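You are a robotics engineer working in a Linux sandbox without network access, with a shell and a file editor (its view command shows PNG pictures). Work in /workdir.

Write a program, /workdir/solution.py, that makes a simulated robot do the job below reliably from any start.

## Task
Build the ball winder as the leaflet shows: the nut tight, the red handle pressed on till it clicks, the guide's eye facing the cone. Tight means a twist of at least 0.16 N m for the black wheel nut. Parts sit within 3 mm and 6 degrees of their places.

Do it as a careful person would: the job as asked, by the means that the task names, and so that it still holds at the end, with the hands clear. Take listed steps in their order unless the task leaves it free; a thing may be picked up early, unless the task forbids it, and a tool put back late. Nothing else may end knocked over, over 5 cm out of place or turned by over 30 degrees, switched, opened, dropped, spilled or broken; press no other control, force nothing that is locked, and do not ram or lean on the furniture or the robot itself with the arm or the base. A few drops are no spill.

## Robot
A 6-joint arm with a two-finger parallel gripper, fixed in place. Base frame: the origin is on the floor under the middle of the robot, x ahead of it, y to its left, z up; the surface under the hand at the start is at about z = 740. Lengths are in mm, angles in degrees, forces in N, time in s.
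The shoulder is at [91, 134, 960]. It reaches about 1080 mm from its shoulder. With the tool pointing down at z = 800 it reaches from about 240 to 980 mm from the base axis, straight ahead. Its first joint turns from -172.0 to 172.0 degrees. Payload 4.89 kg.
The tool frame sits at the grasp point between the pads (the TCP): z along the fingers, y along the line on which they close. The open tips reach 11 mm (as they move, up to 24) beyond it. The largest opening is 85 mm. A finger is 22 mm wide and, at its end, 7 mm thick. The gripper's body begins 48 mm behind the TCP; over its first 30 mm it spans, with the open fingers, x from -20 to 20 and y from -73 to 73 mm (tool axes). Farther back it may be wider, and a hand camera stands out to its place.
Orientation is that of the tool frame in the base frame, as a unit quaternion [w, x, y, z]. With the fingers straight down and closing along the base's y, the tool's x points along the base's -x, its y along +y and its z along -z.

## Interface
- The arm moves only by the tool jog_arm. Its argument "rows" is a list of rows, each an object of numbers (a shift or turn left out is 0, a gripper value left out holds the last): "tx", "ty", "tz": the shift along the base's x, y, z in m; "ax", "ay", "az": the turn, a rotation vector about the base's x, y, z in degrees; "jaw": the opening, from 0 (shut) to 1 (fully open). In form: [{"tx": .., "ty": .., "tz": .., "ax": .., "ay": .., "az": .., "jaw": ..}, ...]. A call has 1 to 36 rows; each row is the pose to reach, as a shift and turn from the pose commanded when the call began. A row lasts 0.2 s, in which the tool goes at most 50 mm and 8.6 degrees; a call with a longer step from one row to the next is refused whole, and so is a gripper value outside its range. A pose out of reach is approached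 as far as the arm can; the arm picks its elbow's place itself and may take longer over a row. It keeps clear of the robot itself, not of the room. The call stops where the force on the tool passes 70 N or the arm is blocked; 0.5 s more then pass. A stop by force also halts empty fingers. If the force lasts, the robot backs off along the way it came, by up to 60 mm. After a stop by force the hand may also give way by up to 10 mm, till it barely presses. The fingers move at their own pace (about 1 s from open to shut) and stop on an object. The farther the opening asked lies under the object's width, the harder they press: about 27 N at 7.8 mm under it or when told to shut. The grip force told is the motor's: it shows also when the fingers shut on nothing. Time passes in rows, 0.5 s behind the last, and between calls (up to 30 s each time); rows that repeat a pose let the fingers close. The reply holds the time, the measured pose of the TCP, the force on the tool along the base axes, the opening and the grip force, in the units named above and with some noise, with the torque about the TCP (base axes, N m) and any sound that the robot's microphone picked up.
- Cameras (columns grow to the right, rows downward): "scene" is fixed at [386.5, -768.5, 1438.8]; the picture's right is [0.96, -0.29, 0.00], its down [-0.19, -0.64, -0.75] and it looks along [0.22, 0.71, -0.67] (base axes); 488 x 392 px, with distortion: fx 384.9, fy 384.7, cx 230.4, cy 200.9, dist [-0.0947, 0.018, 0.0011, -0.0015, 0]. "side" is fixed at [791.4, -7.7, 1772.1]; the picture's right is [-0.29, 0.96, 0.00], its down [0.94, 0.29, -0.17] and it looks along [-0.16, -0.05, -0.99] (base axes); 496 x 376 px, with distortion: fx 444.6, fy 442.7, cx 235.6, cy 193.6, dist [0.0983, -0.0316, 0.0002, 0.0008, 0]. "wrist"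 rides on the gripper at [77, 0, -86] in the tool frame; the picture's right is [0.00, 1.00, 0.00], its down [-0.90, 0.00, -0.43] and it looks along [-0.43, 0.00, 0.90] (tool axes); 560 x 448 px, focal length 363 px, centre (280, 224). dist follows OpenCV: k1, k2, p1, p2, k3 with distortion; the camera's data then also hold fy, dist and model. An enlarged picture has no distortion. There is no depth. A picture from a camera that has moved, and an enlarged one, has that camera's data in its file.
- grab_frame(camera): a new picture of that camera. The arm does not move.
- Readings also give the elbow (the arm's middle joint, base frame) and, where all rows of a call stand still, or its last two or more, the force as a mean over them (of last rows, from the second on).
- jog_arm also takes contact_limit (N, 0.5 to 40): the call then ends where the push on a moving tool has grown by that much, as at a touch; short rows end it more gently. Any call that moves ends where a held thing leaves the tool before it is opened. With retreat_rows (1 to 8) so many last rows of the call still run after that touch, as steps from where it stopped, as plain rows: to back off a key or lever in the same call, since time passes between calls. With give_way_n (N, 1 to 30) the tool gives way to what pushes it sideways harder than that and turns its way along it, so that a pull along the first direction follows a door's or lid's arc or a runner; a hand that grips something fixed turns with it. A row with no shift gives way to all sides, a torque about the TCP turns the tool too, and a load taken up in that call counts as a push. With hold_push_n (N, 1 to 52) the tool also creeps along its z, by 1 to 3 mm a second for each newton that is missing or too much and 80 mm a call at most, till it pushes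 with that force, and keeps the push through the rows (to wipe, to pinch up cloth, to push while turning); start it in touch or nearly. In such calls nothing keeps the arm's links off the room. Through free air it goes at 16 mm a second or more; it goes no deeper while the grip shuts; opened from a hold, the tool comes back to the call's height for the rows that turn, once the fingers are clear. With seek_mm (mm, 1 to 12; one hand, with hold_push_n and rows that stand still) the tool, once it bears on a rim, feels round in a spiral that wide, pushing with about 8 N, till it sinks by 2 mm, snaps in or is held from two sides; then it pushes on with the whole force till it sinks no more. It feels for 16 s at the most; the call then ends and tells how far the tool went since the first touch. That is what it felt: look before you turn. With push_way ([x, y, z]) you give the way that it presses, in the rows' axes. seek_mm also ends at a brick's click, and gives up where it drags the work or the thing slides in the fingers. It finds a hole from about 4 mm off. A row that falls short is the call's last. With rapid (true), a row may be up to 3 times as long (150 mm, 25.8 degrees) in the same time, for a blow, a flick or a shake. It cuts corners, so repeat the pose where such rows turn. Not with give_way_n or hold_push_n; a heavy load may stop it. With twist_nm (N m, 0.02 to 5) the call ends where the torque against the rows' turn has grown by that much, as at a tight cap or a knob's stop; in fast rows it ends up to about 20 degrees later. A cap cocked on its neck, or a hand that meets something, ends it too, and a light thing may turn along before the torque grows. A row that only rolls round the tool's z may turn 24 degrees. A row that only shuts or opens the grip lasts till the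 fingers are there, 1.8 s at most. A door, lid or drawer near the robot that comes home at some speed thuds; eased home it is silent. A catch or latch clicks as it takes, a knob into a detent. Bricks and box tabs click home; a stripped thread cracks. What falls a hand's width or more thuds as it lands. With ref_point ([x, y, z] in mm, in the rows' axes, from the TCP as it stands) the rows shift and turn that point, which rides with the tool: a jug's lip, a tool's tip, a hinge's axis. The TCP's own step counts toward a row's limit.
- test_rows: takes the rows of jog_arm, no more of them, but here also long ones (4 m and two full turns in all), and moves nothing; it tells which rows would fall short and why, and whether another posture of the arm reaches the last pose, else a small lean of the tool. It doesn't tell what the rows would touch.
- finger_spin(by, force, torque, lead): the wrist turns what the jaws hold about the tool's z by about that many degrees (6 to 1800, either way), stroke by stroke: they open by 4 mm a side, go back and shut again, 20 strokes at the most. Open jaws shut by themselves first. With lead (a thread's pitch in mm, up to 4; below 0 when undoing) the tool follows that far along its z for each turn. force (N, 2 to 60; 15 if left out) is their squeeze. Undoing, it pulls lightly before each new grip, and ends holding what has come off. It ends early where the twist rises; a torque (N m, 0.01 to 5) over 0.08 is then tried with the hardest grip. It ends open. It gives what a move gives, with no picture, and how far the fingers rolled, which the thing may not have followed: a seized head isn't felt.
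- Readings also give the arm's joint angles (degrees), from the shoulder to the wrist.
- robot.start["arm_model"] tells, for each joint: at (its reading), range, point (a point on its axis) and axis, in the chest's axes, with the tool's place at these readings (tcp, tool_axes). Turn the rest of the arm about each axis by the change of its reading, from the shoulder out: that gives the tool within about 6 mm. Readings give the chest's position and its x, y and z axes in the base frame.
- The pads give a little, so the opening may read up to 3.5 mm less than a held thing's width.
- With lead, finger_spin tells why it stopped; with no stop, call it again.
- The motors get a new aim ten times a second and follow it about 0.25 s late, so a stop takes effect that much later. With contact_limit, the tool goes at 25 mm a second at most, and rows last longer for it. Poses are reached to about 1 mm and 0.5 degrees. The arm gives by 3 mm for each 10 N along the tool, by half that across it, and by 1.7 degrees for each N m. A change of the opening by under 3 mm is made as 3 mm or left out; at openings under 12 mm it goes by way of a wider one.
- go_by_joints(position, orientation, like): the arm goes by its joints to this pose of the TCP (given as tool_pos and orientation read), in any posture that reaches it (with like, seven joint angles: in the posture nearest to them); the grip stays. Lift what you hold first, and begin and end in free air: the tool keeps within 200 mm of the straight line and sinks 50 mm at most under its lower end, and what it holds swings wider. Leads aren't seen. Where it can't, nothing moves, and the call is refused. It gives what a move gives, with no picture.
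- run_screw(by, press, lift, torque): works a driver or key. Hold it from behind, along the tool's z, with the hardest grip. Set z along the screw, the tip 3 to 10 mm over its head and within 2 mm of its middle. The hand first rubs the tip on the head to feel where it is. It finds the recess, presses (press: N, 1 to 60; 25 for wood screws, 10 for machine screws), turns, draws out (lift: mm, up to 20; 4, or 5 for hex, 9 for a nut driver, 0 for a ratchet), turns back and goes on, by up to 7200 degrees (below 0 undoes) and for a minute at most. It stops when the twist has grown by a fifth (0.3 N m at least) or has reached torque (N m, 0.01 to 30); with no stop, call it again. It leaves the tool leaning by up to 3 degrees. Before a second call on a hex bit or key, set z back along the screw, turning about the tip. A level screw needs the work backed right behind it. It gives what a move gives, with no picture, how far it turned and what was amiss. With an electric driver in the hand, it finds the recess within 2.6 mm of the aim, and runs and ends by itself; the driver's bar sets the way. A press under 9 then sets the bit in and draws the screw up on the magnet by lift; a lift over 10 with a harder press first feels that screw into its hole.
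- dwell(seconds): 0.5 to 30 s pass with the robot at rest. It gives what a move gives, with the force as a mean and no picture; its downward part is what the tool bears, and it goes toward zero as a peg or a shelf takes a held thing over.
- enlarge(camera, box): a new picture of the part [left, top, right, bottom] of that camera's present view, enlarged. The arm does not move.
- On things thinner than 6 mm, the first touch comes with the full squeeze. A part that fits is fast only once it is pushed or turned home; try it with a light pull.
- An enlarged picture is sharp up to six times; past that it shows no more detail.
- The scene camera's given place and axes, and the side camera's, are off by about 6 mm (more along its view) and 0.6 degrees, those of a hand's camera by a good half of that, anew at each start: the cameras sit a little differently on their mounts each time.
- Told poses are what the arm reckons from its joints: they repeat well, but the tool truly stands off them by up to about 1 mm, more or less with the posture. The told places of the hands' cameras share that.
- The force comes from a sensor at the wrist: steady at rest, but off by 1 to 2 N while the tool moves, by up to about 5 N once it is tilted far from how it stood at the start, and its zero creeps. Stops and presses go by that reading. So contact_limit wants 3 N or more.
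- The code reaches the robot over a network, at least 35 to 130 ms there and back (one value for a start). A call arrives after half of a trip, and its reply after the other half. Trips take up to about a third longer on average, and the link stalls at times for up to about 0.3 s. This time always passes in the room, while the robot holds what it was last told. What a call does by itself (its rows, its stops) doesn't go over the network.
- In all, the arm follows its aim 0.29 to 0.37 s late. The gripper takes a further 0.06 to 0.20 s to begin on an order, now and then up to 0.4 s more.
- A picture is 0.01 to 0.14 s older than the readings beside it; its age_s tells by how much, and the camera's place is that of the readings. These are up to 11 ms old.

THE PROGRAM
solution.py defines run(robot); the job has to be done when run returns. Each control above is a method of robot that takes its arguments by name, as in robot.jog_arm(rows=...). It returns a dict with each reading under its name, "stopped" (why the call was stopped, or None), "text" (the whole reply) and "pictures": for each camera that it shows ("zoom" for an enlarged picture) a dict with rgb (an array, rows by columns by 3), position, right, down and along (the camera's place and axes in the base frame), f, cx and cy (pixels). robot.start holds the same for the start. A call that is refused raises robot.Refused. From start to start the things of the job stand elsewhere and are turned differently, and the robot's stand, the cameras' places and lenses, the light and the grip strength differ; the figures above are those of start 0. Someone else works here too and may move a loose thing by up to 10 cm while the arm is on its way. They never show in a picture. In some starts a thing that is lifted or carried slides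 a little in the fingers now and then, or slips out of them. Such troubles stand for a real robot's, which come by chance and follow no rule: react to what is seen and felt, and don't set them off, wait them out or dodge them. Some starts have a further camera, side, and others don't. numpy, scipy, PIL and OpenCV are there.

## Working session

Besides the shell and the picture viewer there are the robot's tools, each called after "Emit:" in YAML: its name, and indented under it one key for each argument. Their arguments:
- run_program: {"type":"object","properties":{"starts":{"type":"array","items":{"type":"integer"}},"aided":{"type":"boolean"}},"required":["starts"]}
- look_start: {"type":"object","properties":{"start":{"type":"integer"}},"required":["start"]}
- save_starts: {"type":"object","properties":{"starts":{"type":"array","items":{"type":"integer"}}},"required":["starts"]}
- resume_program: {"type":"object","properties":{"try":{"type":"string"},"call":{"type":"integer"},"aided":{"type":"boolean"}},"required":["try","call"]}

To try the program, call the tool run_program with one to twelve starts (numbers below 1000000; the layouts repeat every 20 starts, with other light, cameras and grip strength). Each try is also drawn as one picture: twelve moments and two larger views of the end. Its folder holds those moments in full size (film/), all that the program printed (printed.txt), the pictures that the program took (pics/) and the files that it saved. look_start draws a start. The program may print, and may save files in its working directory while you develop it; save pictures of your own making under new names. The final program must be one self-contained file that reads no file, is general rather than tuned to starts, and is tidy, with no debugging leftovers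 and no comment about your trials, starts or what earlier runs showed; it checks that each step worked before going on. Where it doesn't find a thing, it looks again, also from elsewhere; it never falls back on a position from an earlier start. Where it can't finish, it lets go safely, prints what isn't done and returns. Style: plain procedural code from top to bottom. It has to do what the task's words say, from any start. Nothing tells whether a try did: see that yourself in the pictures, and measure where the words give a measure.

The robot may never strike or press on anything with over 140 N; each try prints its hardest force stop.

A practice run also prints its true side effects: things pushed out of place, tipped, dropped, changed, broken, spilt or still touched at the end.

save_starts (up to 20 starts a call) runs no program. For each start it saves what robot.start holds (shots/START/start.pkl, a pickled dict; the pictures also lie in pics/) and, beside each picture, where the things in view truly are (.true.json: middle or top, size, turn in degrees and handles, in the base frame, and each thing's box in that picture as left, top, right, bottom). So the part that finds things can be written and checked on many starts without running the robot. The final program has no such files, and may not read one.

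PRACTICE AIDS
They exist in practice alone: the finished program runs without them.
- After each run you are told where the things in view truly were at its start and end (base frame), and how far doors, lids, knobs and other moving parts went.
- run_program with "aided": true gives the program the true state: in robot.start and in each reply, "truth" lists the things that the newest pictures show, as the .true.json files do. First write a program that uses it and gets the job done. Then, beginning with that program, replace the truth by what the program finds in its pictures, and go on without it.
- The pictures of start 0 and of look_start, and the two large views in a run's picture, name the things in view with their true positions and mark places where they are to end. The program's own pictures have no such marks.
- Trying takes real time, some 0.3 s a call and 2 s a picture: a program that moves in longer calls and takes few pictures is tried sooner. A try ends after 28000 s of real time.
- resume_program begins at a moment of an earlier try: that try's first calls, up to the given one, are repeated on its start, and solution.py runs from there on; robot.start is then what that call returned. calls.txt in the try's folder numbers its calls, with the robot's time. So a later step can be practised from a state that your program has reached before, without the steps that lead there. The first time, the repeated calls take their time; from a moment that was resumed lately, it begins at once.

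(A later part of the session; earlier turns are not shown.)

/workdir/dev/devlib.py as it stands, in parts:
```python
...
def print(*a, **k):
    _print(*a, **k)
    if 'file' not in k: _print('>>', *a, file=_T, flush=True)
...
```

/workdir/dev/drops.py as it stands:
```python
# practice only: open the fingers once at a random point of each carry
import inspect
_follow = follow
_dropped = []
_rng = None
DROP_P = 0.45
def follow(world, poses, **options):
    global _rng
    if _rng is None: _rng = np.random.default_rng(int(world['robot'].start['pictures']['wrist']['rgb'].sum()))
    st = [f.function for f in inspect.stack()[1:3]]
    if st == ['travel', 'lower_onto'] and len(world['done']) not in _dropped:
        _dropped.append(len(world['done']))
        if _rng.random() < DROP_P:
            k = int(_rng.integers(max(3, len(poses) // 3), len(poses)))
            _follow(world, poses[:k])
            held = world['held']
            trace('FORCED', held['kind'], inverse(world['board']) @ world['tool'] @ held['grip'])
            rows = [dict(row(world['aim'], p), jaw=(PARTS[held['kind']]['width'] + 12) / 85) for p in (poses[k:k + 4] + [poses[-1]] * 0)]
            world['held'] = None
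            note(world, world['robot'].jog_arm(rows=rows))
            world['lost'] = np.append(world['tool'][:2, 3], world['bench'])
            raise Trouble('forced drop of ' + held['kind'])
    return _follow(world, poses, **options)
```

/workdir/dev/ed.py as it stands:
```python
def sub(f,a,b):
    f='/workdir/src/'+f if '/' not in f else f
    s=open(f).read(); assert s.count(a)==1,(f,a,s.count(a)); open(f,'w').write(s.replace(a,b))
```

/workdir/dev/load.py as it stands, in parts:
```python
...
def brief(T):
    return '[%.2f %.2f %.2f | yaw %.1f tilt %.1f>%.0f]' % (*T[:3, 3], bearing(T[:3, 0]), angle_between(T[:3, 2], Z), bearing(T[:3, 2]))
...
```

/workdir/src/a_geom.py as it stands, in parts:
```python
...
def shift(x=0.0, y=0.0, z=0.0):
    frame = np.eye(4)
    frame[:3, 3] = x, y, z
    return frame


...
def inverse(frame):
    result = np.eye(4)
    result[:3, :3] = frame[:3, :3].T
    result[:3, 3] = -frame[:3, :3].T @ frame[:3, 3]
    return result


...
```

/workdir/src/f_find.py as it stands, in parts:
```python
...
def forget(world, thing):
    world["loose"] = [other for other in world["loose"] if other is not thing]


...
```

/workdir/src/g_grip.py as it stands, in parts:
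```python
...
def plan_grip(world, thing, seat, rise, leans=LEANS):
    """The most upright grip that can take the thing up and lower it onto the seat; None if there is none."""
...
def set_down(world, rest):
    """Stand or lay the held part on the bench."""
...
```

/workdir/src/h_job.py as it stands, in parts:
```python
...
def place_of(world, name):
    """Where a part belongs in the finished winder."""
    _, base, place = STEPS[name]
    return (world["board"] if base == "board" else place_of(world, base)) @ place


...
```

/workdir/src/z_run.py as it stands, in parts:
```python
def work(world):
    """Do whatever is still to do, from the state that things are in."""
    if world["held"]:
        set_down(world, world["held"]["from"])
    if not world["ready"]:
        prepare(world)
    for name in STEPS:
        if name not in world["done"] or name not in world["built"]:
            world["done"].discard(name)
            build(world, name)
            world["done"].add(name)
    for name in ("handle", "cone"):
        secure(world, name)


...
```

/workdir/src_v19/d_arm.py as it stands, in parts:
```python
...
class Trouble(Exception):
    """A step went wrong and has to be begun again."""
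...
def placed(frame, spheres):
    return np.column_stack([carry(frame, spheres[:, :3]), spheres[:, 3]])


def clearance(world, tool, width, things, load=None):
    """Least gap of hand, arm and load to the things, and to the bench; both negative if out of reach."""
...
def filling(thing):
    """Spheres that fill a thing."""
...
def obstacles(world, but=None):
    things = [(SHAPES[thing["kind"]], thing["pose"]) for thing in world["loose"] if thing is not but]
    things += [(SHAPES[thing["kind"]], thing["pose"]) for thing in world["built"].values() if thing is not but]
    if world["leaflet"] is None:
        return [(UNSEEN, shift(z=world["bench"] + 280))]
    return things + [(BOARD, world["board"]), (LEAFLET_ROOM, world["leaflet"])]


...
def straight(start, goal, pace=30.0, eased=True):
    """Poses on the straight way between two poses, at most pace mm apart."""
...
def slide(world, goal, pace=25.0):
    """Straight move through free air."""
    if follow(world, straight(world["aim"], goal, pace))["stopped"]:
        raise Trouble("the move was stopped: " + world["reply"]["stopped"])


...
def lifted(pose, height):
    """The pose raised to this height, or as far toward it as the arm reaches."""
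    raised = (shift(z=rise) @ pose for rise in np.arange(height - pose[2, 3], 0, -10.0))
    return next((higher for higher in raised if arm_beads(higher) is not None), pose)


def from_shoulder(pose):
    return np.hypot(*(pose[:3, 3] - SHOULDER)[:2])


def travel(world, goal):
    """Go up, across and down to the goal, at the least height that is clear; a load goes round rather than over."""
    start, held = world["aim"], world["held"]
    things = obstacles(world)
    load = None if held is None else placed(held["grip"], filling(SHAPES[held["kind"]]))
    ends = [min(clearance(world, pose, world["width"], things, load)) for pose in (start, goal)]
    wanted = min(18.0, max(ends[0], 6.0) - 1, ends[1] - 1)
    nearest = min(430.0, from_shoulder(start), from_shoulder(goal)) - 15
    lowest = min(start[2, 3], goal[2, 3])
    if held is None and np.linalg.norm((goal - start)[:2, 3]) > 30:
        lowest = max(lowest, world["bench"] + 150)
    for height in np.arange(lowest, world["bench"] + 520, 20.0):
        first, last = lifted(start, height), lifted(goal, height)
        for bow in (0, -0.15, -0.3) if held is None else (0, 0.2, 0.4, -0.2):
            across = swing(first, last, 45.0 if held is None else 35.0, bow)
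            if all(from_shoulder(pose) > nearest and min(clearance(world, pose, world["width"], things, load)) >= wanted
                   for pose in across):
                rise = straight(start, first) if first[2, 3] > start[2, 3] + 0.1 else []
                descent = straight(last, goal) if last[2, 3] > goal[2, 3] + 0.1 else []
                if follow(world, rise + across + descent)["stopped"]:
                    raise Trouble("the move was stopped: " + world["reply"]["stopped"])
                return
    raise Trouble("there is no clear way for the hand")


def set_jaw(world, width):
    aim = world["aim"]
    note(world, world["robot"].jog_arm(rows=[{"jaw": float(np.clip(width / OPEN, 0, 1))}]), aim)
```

View /workdir/pics/m.png

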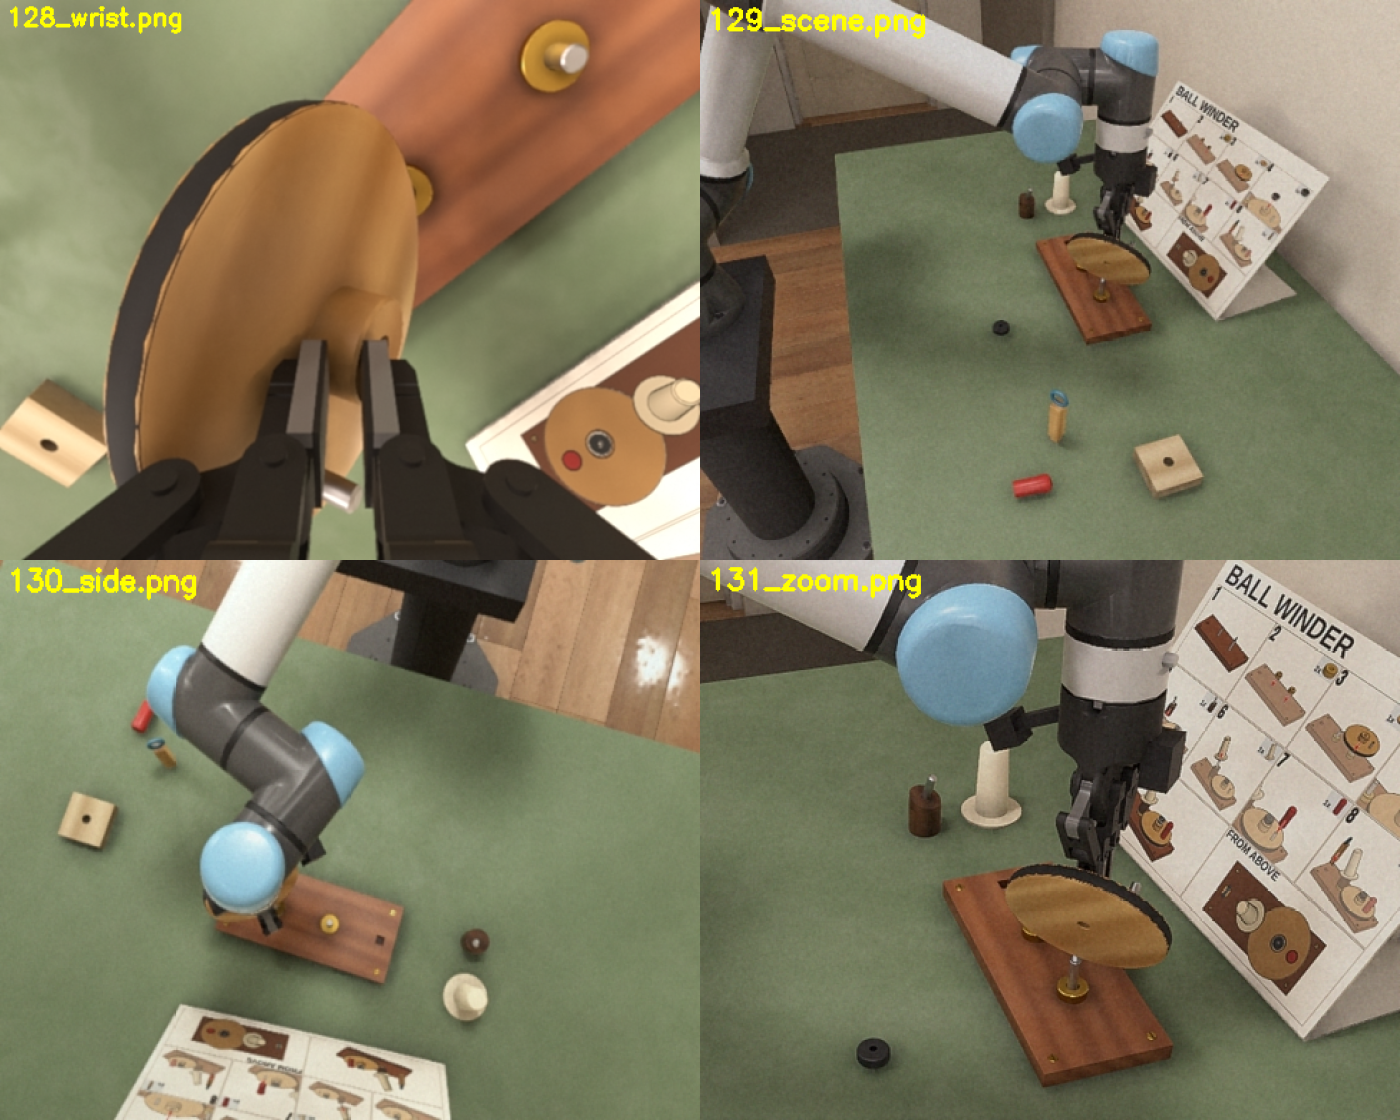

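```bash
cd /workdir; cat > dev/x2.py <<'E'
exec(open('/workdir/dev/load.py').read())
w=pickle.load(open('cases/w41.pkl','rb'))
th=[t for t in w['loose'] if t['kind']=='wheel'][0]; seat=place_of(w,'wheel')
plan=plan_grip(w,th,seat,69*Z); forget(w,th)
w['aim']=w['tool']=th['pose']@plan['grip']; w['width']=34; w['held']={'kind':'wheel','grip':inverse(plan['grip'])}
def follow(w,poses):
    load=placed(w['held']['grip'],filling(SHAPES['wheel']))
    for k,p in enumerate(poses): print(k+1,brief(p),np.round(clearance(w,p,34,obstacles(w),load),1))
    return {'stopped':None}
travel(w,seat@shift(z=69)@plan['grip'])
E
python3 dev/x2.py
```

```text
1 [717.16 -283.68 784.19 | yaw 148.3 tilt 180.0>-94] [3.4 4.1]
2 [717.16 -283.68 796.89 | yaw 148.3 tilt 180.0>-94] [ 3.4 16.8]
3 [717.16 -283.68 809.59 | yaw 148.3 tilt 180.0>-94] [12.5 29.5]
4 [717.16 -283.68 816.57 | yaw 148.3 tilt 180.0>-94] [19.5 36.5]
5 [717.16 -283.68 819.11 | yaw 148.3 tilt 180.0>-94] [22. 39.]
6 [711.97 -274.97 821.91 | yaw 147.3 tilt 180.0>-94] [24.8 41.8]
7 [701.75 -253.49 828.90 | yaw 145.1 tilt 180.0>-94] [31.8 48.8]
8 [695.46 -232.46 835.90 | yaw 143.2 tilt 180.0>-94] [38.8 55.8]
9 [693.12 -211.88 842.89 | yaw 141.4 tilt 180.0>-94] [24.  62.8]
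10 [694.71 -191.74 849.89 | yaw 139.8 tilt 180.0>-94] [ 8.5 69.8]
11 [700.23 -172.06 856.88 | yaw 138.3 tilt 180.0>-94] [ 6.8 76.8]
12 [709.70 -152.82 863.87 | yaw 137.0 tilt 180.0>-94] [13.8 83.8]
13 [723.10 -134.02 870.87 | yaw 135.7 tilt 180.0>-94] [20.8 90.8]
14 [732.15 -123.88 874.71 | yaw 135.1 tilt 180.0>-94] [24.6 94.6]
15 [735.74 -120.22 876.11 | yaw 134.8 tilt 180.0>-94] [26. 96.]
```

```bash
cd /workdir; python3 - <<'E'
exec(open('dev/ed.py').read())
s=open('src/d_arm.py').read()
a=s.index('def travel('); b=s.index('def set_jaw(')
s=s[:a]+'''def travel(world, goal):
    """Go up, across and down to the goal, at the least height that is clear; a load goes round rather than over.

    A load gets more room than the empty hand, since it may slide or tip in the fingers on the way.
    """
    start, held, things = world["aim"], world["held"], obstacles(world)
    load = None if held is None else placed(held["grip"], filling(SHAPES[held["kind"]]))
    pace, full, bows = (45.0, 20.0, (0, -0.15, -0.3)) if held is None else (35.0, 34.0, (0, 0.2, 0.4, -0.2))

    def room(pose):
        return min(clearance(world, pose, world["width"], things, load))

    least = min(room(goal), 5.0) - 1
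    nearest = min(430.0, from_shoulder(start), from_shoulder(goal)) - 15
    lowest = min(start[2, 3], goal[2, 3])
    if held is None and np.linalg.norm((goal - start)[:2, 3]) > 30:
        lowest = max(lowest, world["bench"] + 150)
    for extra in np.arange(0, 500, 15.0):
        first, last = lifted(start, lowest + extra), lifted(goal, lowest + extra)
        ascent = straight(start, first) if first[2, 3] > start[2, 3] + 0.1 else []
        descent = straight(last, goal) if last[2, 3] > goal[2, 3] + 0.1 else []
        wanted = max(full - extra / 15, least)
        for across in (swing(first, last, pace, bow) for bow in bows):
            if (all(from_shoulder(pose) > nearest and room(pose) >= wanted for pose in [first] + across)
                    and all(room(pose) >= least for pose in descent)):
                if follow(world, ascent + across + descent)["stopped"]:
                    raise Trouble("the move was stopped: " + world["reply"]["stopped"])
                return
    raise Trouble("there is no clear way for the hand")


'''+s[b:]
open('src/d_arm.py','w').write(s)
sub('z_run.py','''        set_down(world, world["held"]["from"])
''','''        set_down(world, world["held"]["from"])
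    elif world["aim"][2, 3] < world["bench"] + 220:
        slide(world, lifted(world["aim"], world["aim"][2, 3] + 60), 15)
''')
E
python3 dev/x2.py; sed -i 's/DROP_P = 0.45/DROP_P = 0.4/' dev/drops.py; dev/build.sh dev/drops.py
```

```text
1 [717.16 -283.68 787.27 | yaw 148.3 tilt 180.0>-94] [3.4 7.2]
2 [717.16 -283.68 807.66 | yaw 148.3 tilt 180.0>-94] [10.5 27.5]
3 [717.16 -283.68 828.04 | yaw 148.3 tilt 180.0>-94] [30.9 47.9]
4 [717.16 -283.68 848.43 | yaw 148.3 tilt 180.0>-94] [51.3 68.3]
5 [717.16 -283.68 868.82 | yaw 148.3 tilt 180.0>-94] [66.7 88.7]
6 [717.16 -283.68 880.04 | yaw 148.3 tilt 180.0>-94] [81.9 99.9]
7 [717.16 -283.68 884.11 | yaw 148.3 tilt 180.0>-94] [ 81.9 104. ]
8 [718.37 -273.05 884.11 | yaw 147.3 tilt 180.0>-94] [ 79.6 104. ]
9 [721.39 -246.47 884.11 | yaw 145.0 tilt 180.0>-94] [ 60.5 104. ]
10 [724.41 -219.89 884.11 | yaw 142.8 tilt 180.0>-94] [ 42.9 104. ]
11 [727.43 -193.32 884.11 | yaw 140.6 tilt 180.0>-94] [ 34. 104.]
12 [730.45 -166.74 884.11 | yaw 138.5 tilt 180.0>-94] [ 34. 104.]
13 [733.47 -140.16 884.11 | yaw 136.4 tilt 180.0>-94] [ 34. 104.]
14 [735.13 -125.54 884.11 | yaw 135.2 tilt 180.0>-94] [ 34. 104.]
15 [735.74 -120.22 884.11 | yaw 134.8 tilt 180.0>-94] [ 34. 104.]
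16 [735.74 -120.22 882.62 | yaw 134.8 tilt 180.0>65] [ 32.5 102.5]
17 [735.74 -120.22 878.90 | yaw 134.8 tilt 180.0>65] [28.8 98.8]
18 [735.74 -120.22 876.86 | yaw 134.8 tilt 180.0>65] [26.7 96.7]
19 [735.74 -120.22 876.11 | yaw 134.8 tilt 180.0>65] [26. 96.]
```

Emit:
run_program:
  starts: [0,6,8,9,10,11]

```text
start 0: the program ran to its end; ended at 842 s after 315 calls; force stops 0; side effects: none; picture: runs/023_start0/film.png
truly, at the start (base frame, mm): brass bush middle [578.0, 59.0, 745.0], turned 63.0 degrees; brass bush middle [583.0, -23.0, 745.0], turned -66.0 degrees; drive wheel middle [716.0, -284.0, 758.0], turned -77.0 degrees; slanted spindle head middle [692.0, 194.0, 776.0], turned 133.0 degrees; winding cone middle [774.0, 204.0, 783.0], turned -100.0 degrees; yarn guide middle [565.0, -362.0, 796.0], turned 37.0 degrees; black wheel nut middle [545.0, -132.0, 747.0], turned -123.0 degrees; red crank handle middle [509.0, -428.0, 752.0], turned -106.0 degrees; ball winder leaflet middle [991.0, -3.0, 873.0], turned -85.0 degrees
truly, at the end (base frame, mm): brass bush middle [734.0, -120.0, 763.0], turned 70.0 degrees; brass bush middle [734.0, -31.0, 763.0], turned -65.0 degrees; drive wheel middle [734.0, -120.0, 786.0], turned -89.0 degrees; slanted spindle head middle [734.0, -32.0, 804.0], turned -90.0 degrees; winding cone middle [734.0, -17.0, 850.0], turned 148.0 degrees; yarn guide middle [734.0, 52.0, 800.0], turned -90.0 degrees; black wheel nut middle [734.0, -120.0, 806.0], turned -110.0 degrees; red crank handle middle [735.0, -162.0, 808.0], turned 19.0 degrees; ball winder leaflet middle [991.0, -3.0, 873.0], turned -85.0 degrees
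Trouble: forced drop of bush.
Trouble: forced drop of nut.
Trouble: forced drop of spindle.
Trouble: forced drop of cone.
Trouble: the handle has slipped out of the fingers.
The ball winder is built.

start 6: the program ran to its end; ended at 858 s after 323 calls; force stops 0; side effects: none; picture: runs/023_start6/film.png
truly, at the start (base frame, mm): brass bush middle [461.0, 138.0, 745.0], turned 83.0 degrees; brass bush middle [616.0, 149.0, 745.0], turned -92.0 degrees; drive wheel middle [784.0, -401.0, 758.0], turned -1.0 degrees; slanted spindle head middle [907.0, 252.0, 776.0], turned 156.0 degrees; winding cone middle [727.0, 164.0, 783.0], turned 50.0 degrees; yarn guide middle [475.0, -82.0, 796.0], turned 118.0 degrees; black wheel nut middle [446.0, -420.0, 747.0], turned 25.0 degrees; red crank handle middle [703.0, -271.0, 752.0], turned -166.0 degrees; drilled offcut middle [644.0, -455.0, 751.0], turned -90.0 degrees; ball winder leaflet middle [939.0, -43.0, 873.0], turned -96.0 degrees
truly, at the end (base frame, mm): brass bush middle [684.0, -32.0, 763.0], turned 68.0 degrees; brass bush middle [684.0, -120.0, 763.0], turned -127.0 degrees; drive wheel middle [684.0, -120.0, 786.0], turned -89.0 degrees; slanted spindle head middle [684.0, -32.0, 804.0], turned -90.0 degrees; winding cone middle [684.0, -16.0, 850.0], turned 56.0 degrees; yarn guide middle [684.0, 52.0, 800.0], turned -90.0 degrees; black wheel nut middle [684.0, -120.0, 806.0], turned -11.0 degrees; red crank handle middle [685.0, -162.0, 808.0], turned 161.0 degrees; ball winder leaflet middle [939.0, -43.0, 873.0], turned -96.0 degrees
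Trouble: forced drop of bush.
Trouble: the wheel is not where it was.
Trouble: forced drop of wheel.
Trouble: forced drop of spindle.
Trouble: the cone has slipped out of the fingers.
Trouble: forced drop of handle.
Trouble: forced drop of guide.
The ball winder is built.

start 8: the program ran to its end; ended at 651 s after 227 calls; force stops 0; side effects: none; picture: runs/023_start8/film.png
truly, at the start (base frame, mm): brass bush middle [591.0, 68.0, 745.0], turned 159.0 degrees; brass bush middle [458.0, 38.0, 745.0], turned -147.0 degrees; drive wheel middle [713.0, -232.0, 758.0], turned -35.0 degrees; slanted spindle head middle [804.0, -35.0, 776.0], turned -56.0 degrees; winding cone middle [417.0, 180.0, 783.0], turned 145.0 degrees; yarn guide middle [776.0, -409.0, 796.0], turned 35.0 degrees; black wheel nut middle [502.0, -74.0, 747.0], turned -110.0 degrees; red crank handle middle [532.0, -278.0, 752.0], turned 20.0 degrees; drilled offcut middle [644.0, -405.0, 751.0], turned -90.0 degrees
truly, at the end (base frame, mm): brass bush middle [684.0, -70.0, 763.0], turned 144.0 degrees; brass bush middle [684.0, 18.0, 763.0], turned -147.0 degrees; drive wheel middle [684.0, -70.0, 786.0], turned -89.0 degrees; slanted spindle head middle [684.0, 19.0, 804.0], turned -92.0 degrees; winding cone middle [685.0, 34.0, 850.0], turned 129.0 degrees; yarn guide middle [684.0, 102.0, 800.0], turned -90.0 degrees; black wheel nut middle [684.0, -70.0, 806.0], turned -85.0 degrees; red crank handle middle [685.0, -112.0, 808.0], turned -151.0 degrees; ball winder leaflet middle [965.0, -78.0, 873.0], turned -94.0 degrees
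Trouble: forced drop of spindle.
Trouble: forced drop of cone.
The ball winder is built.

start 9: the program ran to its end; ended at 711 s after 256 calls; force stops 0; side effects: none; picture: runs/023_start9/film.png
truly, at the start (base frame, mm): brass bush middle [615.0, 7.0, 745.0], turned -64.0 degrees; brass bush middle [805.0, 295.0, 745.0], turned -139.0 degrees; drive wheel middle [765.0, -201.0, 758.0], turned 28.0 degrees; slanted spindle head middle [774.0, 356.0, 776.0], turned 54.0 degrees; winding cone middle [641.0, 317.0, 783.0], turned 157.0 degrees; yarn guide middle [621.0, -80.0, 796.0], turned -63.0 degrees; black wheel nut middle [882.0, 46.0, 747.0], turned 107.0 degrees; red crank handle middle [610.0, -141.0, 752.0], turned 166.0 degrees
truly, at the end (base frame, mm): brass bush middle [784.0, 69.0, 763.0], turned -48.0 degrees; brass bush middle [784.0, -20.0, 763.0], turned -141.0 degrees; drive wheel middle [784.0, -20.0, 786.0], turned -89.0 degrees; slanted spindle head middle [784.0, 68.0, 804.0], turned -90.0 degrees; winding cone middle [784.0, 84.0, 850.0], turned 144.0 degrees; yarn guide middle [784.0, 152.0, 800.0], turned -90.0 degrees; black wheel nut middle [784.0, -20.0, 806.0], turned 42.0 degrees; red crank handle middle [785.0, -62.0, 808.0], turned -113.0 degrees; ball winder leaflet middle [1053.0, 84.0, 873.0], turned -81.0 degrees
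Trouble: forced drop of bush.
Trouble: forced drop of wheel.
Trouble: forced drop of nut.
Trouble: forced drop of handle.
The ball winder is built.

start 10: the program ran to its end; ended at 661 s after 227 calls; force stops 0; side effects: none; picture: runs/023_start10/film.png
truly, at the start (base frame, mm): brass bush middle [596.0, 267.0, 745.0], turned 33.0 degrees; brass bush middle [687.0, 268.0, 745.0], turned 112.0 degrees; drive wheel middle [777.0, -375.0, 758.0], turned 96.0 degrees; slanted spindle head middle [792.0, 384.0, 776.0], turned -60.0 degrees; winding cone middle [500.0, 81.0, 783.0], turned 52.0 degrees; yarn guide middle [598.0, -309.0, 796.0], turned 144.0 degrees; black wheel nut middle [517.0, -94.0, 747.0], turned -99.0 degrees; red crank handle middle [596.0, 5.0, 752.0], turned 94.0 degrees; drilled offcut middle [644.0, -405.0, 751.0], turned -90.0 degrees
truly, at the end (base frame, mm): brass bush middle [684.0, -70.0, 763.0], turned 4.0 degrees; brass bush middle [684.0, 19.0, 763.0], turned 82.0 degrees; drive wheel middle [684.0, -70.0, 786.0], turned -89.0 degrees; slanted spindle head middle [684.0, 19.0, 804.0], turned -89.0 degrees; winding cone middle [684.0, 34.0, 850.0], turned 52.0 degrees; yarn guide middle [684.0, 102.0, 800.0], turned 89.0 degrees; black wheel nut middle [684.0, -70.0, 806.0], turned -79.0 degrees; red crank handle middle [685.0, -112.0, 808.0], turned -137.0 degrees; ball winder leaflet middle [906.0, 54.0, 873.0], turned -83.0 degrees
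Trouble: the wheel has slipped out of the fingers.
Trouble: forced drop of spindle.
The ball winder is built.

start 11: the program ran to its end; ended at 717 s after 256 calls; force stops 0; side effects: none; picture: runs/023_start11/film.png
truly, at the start (base frame, mm): brass bush middle [643.0, -145.0, 745.0], turned 95.0 degrees; brass bush middle [525.0, 23.0, 745.0], turned 19.0 degrees; drive wheel middle [831.0, -312.0, 758.0], turned -6.0 degrees; slanted spindle head middle [866.0, 90.0, 776.0], turned 139.0 degrees; winding cone middle [858.0, 213.0, 783.0], turned 170.0 degrees; yarn guide middle [552.0, -361.0, 796.0], turned -88.0 degrees; black wheel nut middle [892.0, -76.0, 747.0], turned 130.0 degrees; red crank handle middle [576.0, -270.0, 752.0], turned 170.0 degrees
truly, at the end (base frame, mm): brass bush middle [784.0, -120.0, 763.0], turned 110.0 degrees; brass bush middle [784.0, -31.0, 763.0], turned 19.0 degrees; drive wheel middle [784.0, -120.0, 786.0], turned -89.0 degrees; slanted spindle head middle [784.0, -31.0, 804.0], turned -90.0 degrees; winding cone middle [784.0, -16.0, 850.0], turned -115.0 degrees; yarn guide middle [784.0, 52.0, 800.0], turned -90.0 degrees; black wheel nut middle [784.0, -120.0, 806.0], turned 137.0 degrees; red crank handle middle [785.0, -162.0, 808.0], turned -138.0 degrees; ball winder leaflet middle [1043.0, -2.0, 873.0], turned -93.0 degrees
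Trouble: forced drop of cone.
Trouble: forced drop of guide.
The ball winder is built.
```

Emit:
run_program:
  starts: [2,4,5,7,12,13,14,15,16,17,18,19]

```text
start 2: the program ran to its end; ended at 643 s after 225 calls; force stops 0; side effects: none; picture: runs/024_start2/film.png
truly, at the start (base frame, mm): brass bush middle [891.0, 267.0, 745.0], turned 134.0 degrees; brass bush middle [932.0, 194.0, 745.0], turned 111.0 degrees; drive wheel middle [803.0, -230.0, 758.0], turned -11.0 degrees; slanted spindle head middle [698.0, 153.0, 776.0], turned 169.0 degrees; winding cone middle [715.0, 265.0, 783.0], turned 89.0 degrees; yarn guide middle [965.0, -250.0, 796.0], turned -150.0 degrees; black wheel nut middle [653.0, 39.0, 747.0], turned 108.0 degrees; red crank handle middle [609.0, -269.0, 752.0], turned -120.0 degrees
truly, at the end (base frame, mm): brass bush middle [834.0, 69.0, 763.0], turned 119.0 degrees; brass bush middle [834.0, -20.0, 763.0], turned 97.0 degrees; drive wheel middle [834.0, -20.0, 786.0], turned -88.0 degrees; slanted spindle head middle [834.0, 68.0, 804.0], turned -89.0 degrees; winding cone middle [834.0, 84.0, 850.0], turned 74.0 degrees; yarn guide middle [835.0, 152.0, 800.0], turned 90.0 degrees; black wheel nut middle [834.0, -20.0, 806.0], turned 108.0 degrees; red crank handle middle [835.0, -62.0, 808.0], turned -159.0 degrees; ball winder leaflet middle [1114.0, -6.0, 873.0], turned -89.0 degrees
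Trouble: forced drop of wheel.
The ball winder is built.

start 4: the program ran to its end; ended at 1081 s after 439 calls; force stops 0; side effects: bw handle on the floor; picture: runs/024_start4/film.png
truly, at the start (base frame, mm): brass bush middle [990.0, 364.0, 745.0], turned -145.0 degrees; brass bush middle [651.0, 79.0, 745.0], turned 3.0 degrees; drive wheel middle [910.0, -320.0, 758.0], turned 157.0 degrees; slanted spindle head middle [774.0, 349.0, 776.0], turned -82.0 degrees; winding cone middle [739.0, 264.0, 783.0], turned -83.0 degrees; yarn guide middle [544.0, -335.0, 796.0], turned 32.0 degrees; black wheel nut middle [534.0, 8.0, 747.0], turned -105.0 degrees; red crank handle middle [697.0, -15.0, 752.0], turned -43.0 degrees; drilled offcut middle [744.0, -355.0, 751.0], turned -90.0 degrees
truly, at the end (base frame, mm): brass bush middle [784.0, 69.0, 763.0], turned -160.0 degrees; brass bush middle [784.0, -20.0, 763.0], turned 4.0 degrees; drive wheel middle [784.0, -20.0, 786.0], turned -90.0 degrees; slanted spindle head middle [784.0, 69.0, 804.0], turned -90.0 degrees; winding cone middle [784.0, 84.0, 850.0], turned 160.0 degrees; yarn guide middle [544.0, -335.0, 796.0], turned 32.0 degrees; black wheel nut middle [784.0, -20.0, 806.0], turned -104.0 degrees; red crank handle middle [369.0, -50.0, 12.0], turned -37.0 degrees
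Trouble: the bush is not where it was.
Trouble: forced drop of nut.
Trouble: forced drop of cone.
Trouble: forced drop of handle.
Trouble: no handle is to be seen.
Trouble: no handle is to be seen.
Trouble: no handle is to be seen.
Trouble: no handle is to be seen.
Not done: handle, guide.

start 5: the program ran to its end; ended at 1498 s after 612 calls; force stops 0; side effects: none; picture: runs/024_start5/film.png
truly, at the start (base frame, mm): brass bush middle [848.0, 269.0, 745.0], turned -91.0 degrees; brass bush middle [711.0, 391.0, 745.0], turned -90.0 degrees; drive wheel middle [988.0, -253.0, 758.0], turned -106.0 degrees; slanted spindle head middle [670.0, 131.0, 776.0], turned 153.0 degrees; winding cone middle [643.0, 24.0, 783.0], turned 149.0 degrees; yarn guide middle [748.0, -186.0, 796.0], turned -45.0 degrees; black wheel nut middle [575.0, -385.0, 747.0], turned 90.0 degrees; red crank handle middle [611.0, -95.0, 752.0], turned -33.0 degrees
truly, at the end (base frame, mm): brass bush middle [784.0, 69.0, 763.0], turned -105.0 degrees; brass bush middle [784.0, -20.0, 763.0], turned -119.0 degrees; drive wheel middle [784.0, -20.0, 786.0], turned -88.0 degrees; slanted spindle head middle [784.0, 68.0, 804.0], turned -93.0 degrees; winding cone middle [784.0, 83.0, 850.0], turned 166.0 degrees; yarn guide middle [784.0, 152.0, 800.0], turned -90.0 degrees; black wheel nut middle [784.0, -20.0, 806.0], turned -40.0 degrees; red crank handle middle [785.0, -62.0, 808.0], turned -135.0 degrees; ball winder leaflet middle [1062.0, 92.0, 873.0], turned -92.0 degrees
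Trouble: forced drop of nut.
Trouble: forced drop of spindle.
Trouble: the spindle has slipped out of the fingers.
Trouble: the cone has slipped out of the fingers.
Trouble: forced drop of guide.
Trouble: no guide is to be seen.
Trouble: no guide is to be seen.
The ball winder is built.

start 7: the program ran to its end; ended at 824 s after 295 calls; force stops 0; side effects: none; picture: runs/024_start7/film.png
truly, at the start (base frame, mm): brass bush middle [570.0, -131.0, 745.0], turned 84.0 degrees; brass bush middle [534.0, 171.0, 745.0], turned 24.0 degrees; drive wheel middle [912.0, -372.0, 758.0], turned 9.0 degrees; slanted spindle head middle [494.0, -77.0, 776.0], turned 150.0 degrees; winding cone middle [767.0, 272.0, 783.0], turned 26.0 degrees; yarn guide middle [640.0, -261.0, 796.0], turned 55.0 degrees; black wheel nut middle [587.0, -323.0, 747.0], turned 13.0 degrees; red crank handle middle [528.0, -276.0, 752.0], turned 171.0 degrees; drilled offcut middle [644.0, -455.0, 751.0], turned -90.0 degrees
truly, at the end (base frame, mm): brass bush middle [684.0, -32.0, 763.0], turned 99.0 degrees; brass bush middle [684.0, -120.0, 763.0], turned 161.0 degrees; drive wheel middle [684.0, -120.0, 786.0], turned -90.0 degrees; slanted spindle head middle [684.0, -32.0, 804.0], turned -90.0 degrees; winding cone middle [684.0, -16.0, 850.0], turned 11.0 degrees; yarn guide middle [685.0, 52.0, 800.0], turned 90.0 degrees; black wheel nut middle [684.0, -120.0, 806.0], turned 33.0 degrees; red crank handle middle [684.0, -162.0, 808.0], turned 44.0 degrees; ball winder leaflet middle [974.0, 9.0, 873.0], turned -89.0 degrees
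Trouble: forced drop of bush.
Trouble: the spindle is not where it was.
Trouble: forced drop of spindle.
Trouble: forced drop of handle.
The ball winder is built.

start 12: the program ran to its end; ended at 617 s after 205 calls; force stops 0; side effects: none; picture: runs/024_start12/film.png
truly, at the start (base frame, mm): brass bush middle [496.0, 203.0, 745.0], turned -128.0 degrees; brass bush middle [793.0, 257.0, 745.0], turned -68.0 degrees; drive wheel middle [806.0, -184.0, 758.0], turned 31.0 degrees; slanted spindle head middle [887.0, 216.0, 776.0], turned 59.0 degrees; winding cone middle [805.0, 439.0, 783.0], turned -47.0 degrees; yarn guide middle [658.0, -352.0, 796.0], turned 87.0 degrees; black wheel nut middle [596.0, -189.0, 747.0], turned 15.0 degrees; red crank handle middle [672.0, -116.0, 752.0], turned 101.0 degrees
truly, at the end (base frame, mm): brass bush middle [784.0, -20.0, 763.0], turned -156.0 degrees; brass bush middle [784.0, 69.0, 763.0], turned -83.0 degrees; drive wheel middle [784.0, -20.0, 786.0], turned -91.0 degrees; slanted spindle head middle [784.0, 68.0, 804.0], turned -91.0 degrees; winding cone middle [784.0, 84.0, 850.0], turned -61.0 degrees; yarn guide middle [784.0, 152.0, 800.0], turned 89.0 degrees; black wheel nut middle [784.0, -20.0, 806.0], turned 30.0 degrees; red crank handle middle [783.0, -62.0, 808.0], turned -150.0 degrees; ball winder leaflet middle [1050.0, 101.0, 873.0], turned -94.0 degrees
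Trouble: forced drop of bush.
The ball winder is built.

start 13: the program ran to its end; ended at 1140 s after 443 calls; force stops 0; side effects: none; picture: runs/024_start13/film.png
truly, at the start (base frame, mm): brass bush middle [855.0, 43.0, 745.0], turned -7.0 degrees; brass bush middle [862.0, 240.0, 745.0], turned -53.0 degrees; drive wheel middle [771.0, -251.0, 758.0], turned 24.0 degrees; slanted spindle head middle [527.0, 100.0, 776.0], turned 149.0 degrees; winding cone middle [781.0, 171.0, 783.0], turned 26.0 degrees; yarn guide middle [503.0, -153.0, 796.0], turned 36.0 degrees; black wheel nut middle [621.0, 35.0, 747.0], turned -112.0 degrees; red crank handle middle [845.0, -481.0, 752.0], turned 161.0 degrees; drilled offcut middle [694.0, -405.0, 751.0], turned -90.0 degrees
truly, at the end (base frame, mm): brass bush middle [734.0, 18.0, 763.0], turned -22.0 degrees; brass bush middle [734.0, -70.0, 763.0], turned -65.0 degrees; drive wheel middle [734.0, -70.0, 786.0], turned -90.0 degrees; slanted spindle head middle [734.0, 18.0, 804.0], turned -89.0 degrees; winding cone middle [734.0, 33.0, 850.0], turned -123.0 degrees; yarn guide middle [734.0, 102.0, 800.0], turned 89.0 degrees; black wheel nut middle [734.0, -70.0, 806.0], turned -99.0 degrees; red crank handle middle [734.0, -112.0, 808.0], turned -48.0 degrees; ball winder leaflet middle [1022.0, -24.0, 873.0], turned -93.0 degrees
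Trouble: forced drop of bush.
Trouble: the spindle has slipped out of the fingers.
Trouble: forced drop of cone.
Trouble: the cone has slipped out of the fingers.
Trouble: forced drop of handle.
Trouble: forced drop of guide.
Trouble: no guide is to be seen.
The ball winder is built.

start 14: the program ran to its end; ended at 618 s after 217 calls; force stops 0; side effects: none; picture: runs/024_start14/film.png
truly, at the start (base frame, mm): brass bush middle [160.0, 689.0, 745.0], turned 61.0 degrees; brass bush middle [218.0, 879.0, 745.0], turned -157.0 degrees; drive wheel middle [677.0, 614.0, 758.0], turned 95.0 degrees; slanted spindle head middle [49.0, 696.0, 776.0], turned 134.0 degrees; winding cone middle [127.0, 851.0, 783.0], turned 74.0 degrees; yarn guide middle [659.0, 448.0, 796.0], turned -154.0 degrees; black wheel nut middle [214.0, 501.0, 747.0], turned 171.0 degrees; red crank handle middle [483.0, 610.0, 752.0], turned -36.0 degrees; drilled offcut middle [565.0, 416.0, 751.0], turned -45.0 degrees
truly, at the end (base frame, mm): brass bush middle [294.0, 744.0, 763.0], turned 46.0 degrees; brass bush middle [356.0, 681.0, 763.0], turned -180.0 degrees; drive wheel middle [356.0, 682.0, 786.0], turned -44.0 degrees; slanted spindle head middle [294.0, 744.0, 804.0], turned -45.0 degrees; winding cone middle [283.0, 754.0, 850.0], turned 58.0 degrees; yarn guide middle [361.0, 362.0, 749.0], turned 112.0 degrees; black wheel nut middle [357.0, 682.0, 806.0], turned 171.0 degrees; red crank handle middle [387.0, 653.0, 808.0], turned -105.0 degrees
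Trouble: forced drop of bush.
Trouble: the guide has slipped out of the fingers.
Trouble: there is no way to grip the guide.
Trouble: there is no way to grip the guide.
Trouble: there is no way to grip the guide.
Trouble: there is no way to grip the guide.
Not done: guide.

start 15: the program ran to its end; ended at 793 s after 289 calls; force stops 0; side effects: none; picture: runs/024_start15/film.png
truly, at the start (base frame, mm): brass bush middle [783.0, 78.0, 745.0], turned -173.0 degrees; brass bush middle [491.0, 285.0, 745.0], turned 15.0 degrees; drive wheel middle [506.0, -11.0, 758.0], turned 121.0 degrees; slanted spindle head middle [770.0, 279.0, 776.0], turned -22.0 degrees; winding cone middle [650.0, 218.0, 783.0], turned -117.0 degrees; yarn guide middle [721.0, -297.0, 796.0], turned 44.0 degrees; black wheel nut middle [773.0, -68.0, 747.0], turned 135.0 degrees; red crank handle middle [540.0, -215.0, 752.0], turned -167.0 degrees; drilled offcut middle [644.0, -405.0, 751.0], turned -90.0 degrees
truly, at the end (base frame, mm): brass bush middle [684.0, 19.0, 763.0], turned 172.0 degrees; brass bush middle [684.0, -70.0, 763.0], turned -18.0 degrees; drive wheel middle [684.0, -70.0, 786.0], turned -89.0 degrees; slanted spindle head middle [684.0, 19.0, 804.0], turned -91.0 degrees; winding cone middle [684.0, 34.0, 850.0], turned 125.0 degrees; yarn guide middle [684.0, 102.0, 800.0], turned -90.0 degrees; black wheel nut middle [684.0, -70.0, 806.0], turned 12.0 degrees; red crank handle middle [685.0, -112.0, 808.0], turned -167.0 degrees; ball winder leaflet middle [936.0, -115.0, 873.0], turned -89.0 degrees
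Trouble: the bush is not where it was.
Trouble: forced drop of nut.
Trouble: forced drop of spindle.
Trouble: forced drop of cone.
Trouble: forced drop of handle.
The ball winder is built.

start 16: the program ran to its end; ended at 228 s after 120 calls; force stops 0; side effects: none; picture: runs/024_start16/film.png
truly, at the start (base frame, mm): brass bush middle [844.0, -37.0, 745.0], turned -132.0 degrees; brass bush middle [580.0, -33.0, 745.0], turned -159.0 degrees; drive wheel middle [741.0, -279.0, 758.0], turned 176.0 degrees; slanted spindle head middle [845.0, 188.0, 776.0], turned 78.0 degrees; winding cone middle [786.0, 277.0, 783.0], turned 3.0 degrees; yarn guide middle [913.0, -368.0, 796.0], turned -120.0 degrees; black wheel nut middle [625.0, -284.0, 747.0], turned -28.0 degrees; red crank handle middle [511.0, -36.0, 752.0], turned -130.0 degrees
truly, at the end (base frame, mm): brass bush middle [734.0, 19.0, 763.0], turned -143.0 degrees; brass bush middle [734.0, -70.0, 763.0], turned -149.0 degrees; drive wheel middle [741.0, -279.0, 758.0], turned 176.0 degrees; slanted spindle head middle [845.0, 188.0, 776.0], turned 78.0 degrees; winding cone middle [786.0, 277.0, 783.0], turned 3.0 degrees; yarn guide middle [913.0, -368.0, 796.0], turned -120.0 degrees; black wheel nut middle [625.0, -284.0, 747.0], turned -28.0 degrees; red crank handle middle [511.0, -36.0, 752.0], turned -130.0 degrees
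Trouble: the bush is not where it was.
Trouble: forced drop of bush.
Trouble: there is no clear way for the hand.
Trouble: there is no clear way for the hand.
Trouble: there is no clear way for the hand.
Trouble: there is no clear way for the hand.
Not done: wheel, nut, spindle, cone, handle, guide.

start 17: the program ran to its end; ended at 829 s after 320 calls; force stops 0; side effects: none; picture: runs/024_start17/film.png
truly, at the start (base frame, mm): brass bush middle [861.0, 293.0, 745.0], turned -116.0 degrees; brass bush middle [813.0, 387.0, 745.0], turned -8.0 degrees; drive wheel middle [738.0, -216.0, 758.0], turned -107.0 degrees; slanted spindle head middle [554.0, 44.0, 776.0], turned -180.0 degrees; winding cone middle [727.0, 250.0, 783.0], turned -114.0 degrees; yarn guide middle [669.0, -457.0, 796.0], turned -136.0 degrees; black wheel nut middle [767.0, 80.0, 747.0], turned 72.0 degrees; red crank handle middle [454.0, -278.0, 752.0], turned -122.0 degrees
truly, at the end (base frame, mm): brass bush middle [684.0, 69.0, 763.0], turned -117.0 degrees; brass bush middle [684.0, -20.0, 763.0], turned -42.0 degrees; drive wheel middle [684.0, -20.0, 786.0], turned -89.0 degrees; slanted spindle head middle [684.0, 68.0, 804.0], turned -88.0 degrees; winding cone middle [684.0, 84.0, 850.0], turned -124.0 degrees; yarn guide middle [546.0, 140.0, 749.0], turned 88.0 degrees; black wheel nut middle [684.0, -20.0, 806.0], turned 60.0 degrees; red crank handle middle [685.0, -62.0, 808.0], turned 0.0 degrees
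Trouble: forced drop of bush.
Trouble: forced drop of wheel.
Trouble: forced drop of cone.
Trouble: forced drop of handle.
Trouble: forced drop of guide.
Trouble: there is no way to grip the guide.
Trouble: there is no way to grip the guide.
Trouble: there is no way to grip the guide.
Trouble: there is no way to grip the guide.
Not done: guide.

start 18: the program ran to its end; ended at 705 s after 254 calls; force stops 0; side effects: none; picture: runs/024_start18/film.png
truly, at the start (base frame, mm): brass bush middle [528.0, 13.0, 745.0], turned -165.0 degrees; brass bush middle [593.0, 252.0, 745.0], turned 104.0 degrees; drive wheel middle [673.0, -244.0, 758.0], turned 92.0 degrees; slanted spindle head middle [543.0, 76.0, 776.0], turned 98.0 degrees; winding cone middle [726.0, 206.0, 783.0], turned 54.0 degrees; yarn guide middle [713.0, -507.0, 796.0], turned -68.0 degrees; black wheel nut middle [567.0, -78.0, 747.0], turned 145.0 degrees; red crank handle middle [545.0, -186.0, 752.0], turned -41.0 degrees; drilled offcut middle [644.0, -405.0, 751.0], turned -90.0 degrees
truly, at the end (base frame, mm): brass bush middle [684.0, 18.0, 763.0], turned 166.0 degrees; brass bush middle [684.0, -70.0, 763.0], turned 74.0 degrees; drive wheel middle [684.0, -70.0, 786.0], turned -89.0 degrees; slanted spindle head middle [684.0, 18.0, 804.0], turned -91.0 degrees; winding cone middle [684.0, 34.0, 850.0], turned 51.0 degrees; yarn guide middle [684.0, 102.0, 800.0], turned -89.0 degrees; black wheel nut middle [684.0, -70.0, 806.0], turned 160.0 degrees; red crank handle middle [685.0, -112.0, 808.0], turned -135.0 degrees; ball winder leaflet middle [978.0, -39.0, 873.0], turned -86.0 degrees
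Trouble: forced drop of bush.
Trouble: the bush is not where it was.
Trouble: forced drop of handle.
The ball winder is built.

start 19: the program ran to its end; ended at 894 s after 315 calls; force stops 0; side effects: none; picture: runs/024_start19/film.png
truly, at the start (base frame, mm): brass bush middle [920.0, 341.0, 745.0], turned -103.0 degrees; brass bush middle [672.0, -66.0, 745.0], turned 35.0 degrees; drive wheel middle [839.0, -255.0, 758.0], turned -89.0 degrees; slanted spindle head middle [707.0, 160.0, 776.0], turned 8.0 degrees; winding cone middle [849.0, 206.0, 783.0], turned 163.0 degrees; yarn guide middle [758.0, -106.0, 796.0], turned -22.0 degrees; black wheel nut middle [837.0, -483.0, 747.0], turned 68.0 degrees; red crank handle middle [717.0, -283.0, 752.0], turned 52.0 degrees
truly, at the end (base frame, mm): brass bush middle [834.0, -70.0, 763.0], turned -148.0 degrees; brass bush middle [834.0, 19.0, 763.0], turned -176.0 degrees; drive wheel middle [834.0, -70.0, 786.0], turned -90.0 degrees; slanted spindle head middle [834.0, 19.0, 804.0], turned -91.0 degrees; winding cone middle [833.0, 34.0, 850.0], turned 62.0 degrees; yarn guide middle [834.0, 102.0, 800.0], turned 89.0 degrees; black wheel nut middle [834.0, -70.0, 806.0], turned 101.0 degrees; red crank handle middle [834.0, -112.0, 808.0], turned -146.0 degrees; ball winder leaflet middle [1098.0, -28.0, 873.0], turned -81.0 degrees
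Trouble: forced drop of bush.
Trouble: the bush is not where it was.
Trouble: forced drop of cone.
Trouble: forced drop of guide.
The ball winder is built.
```

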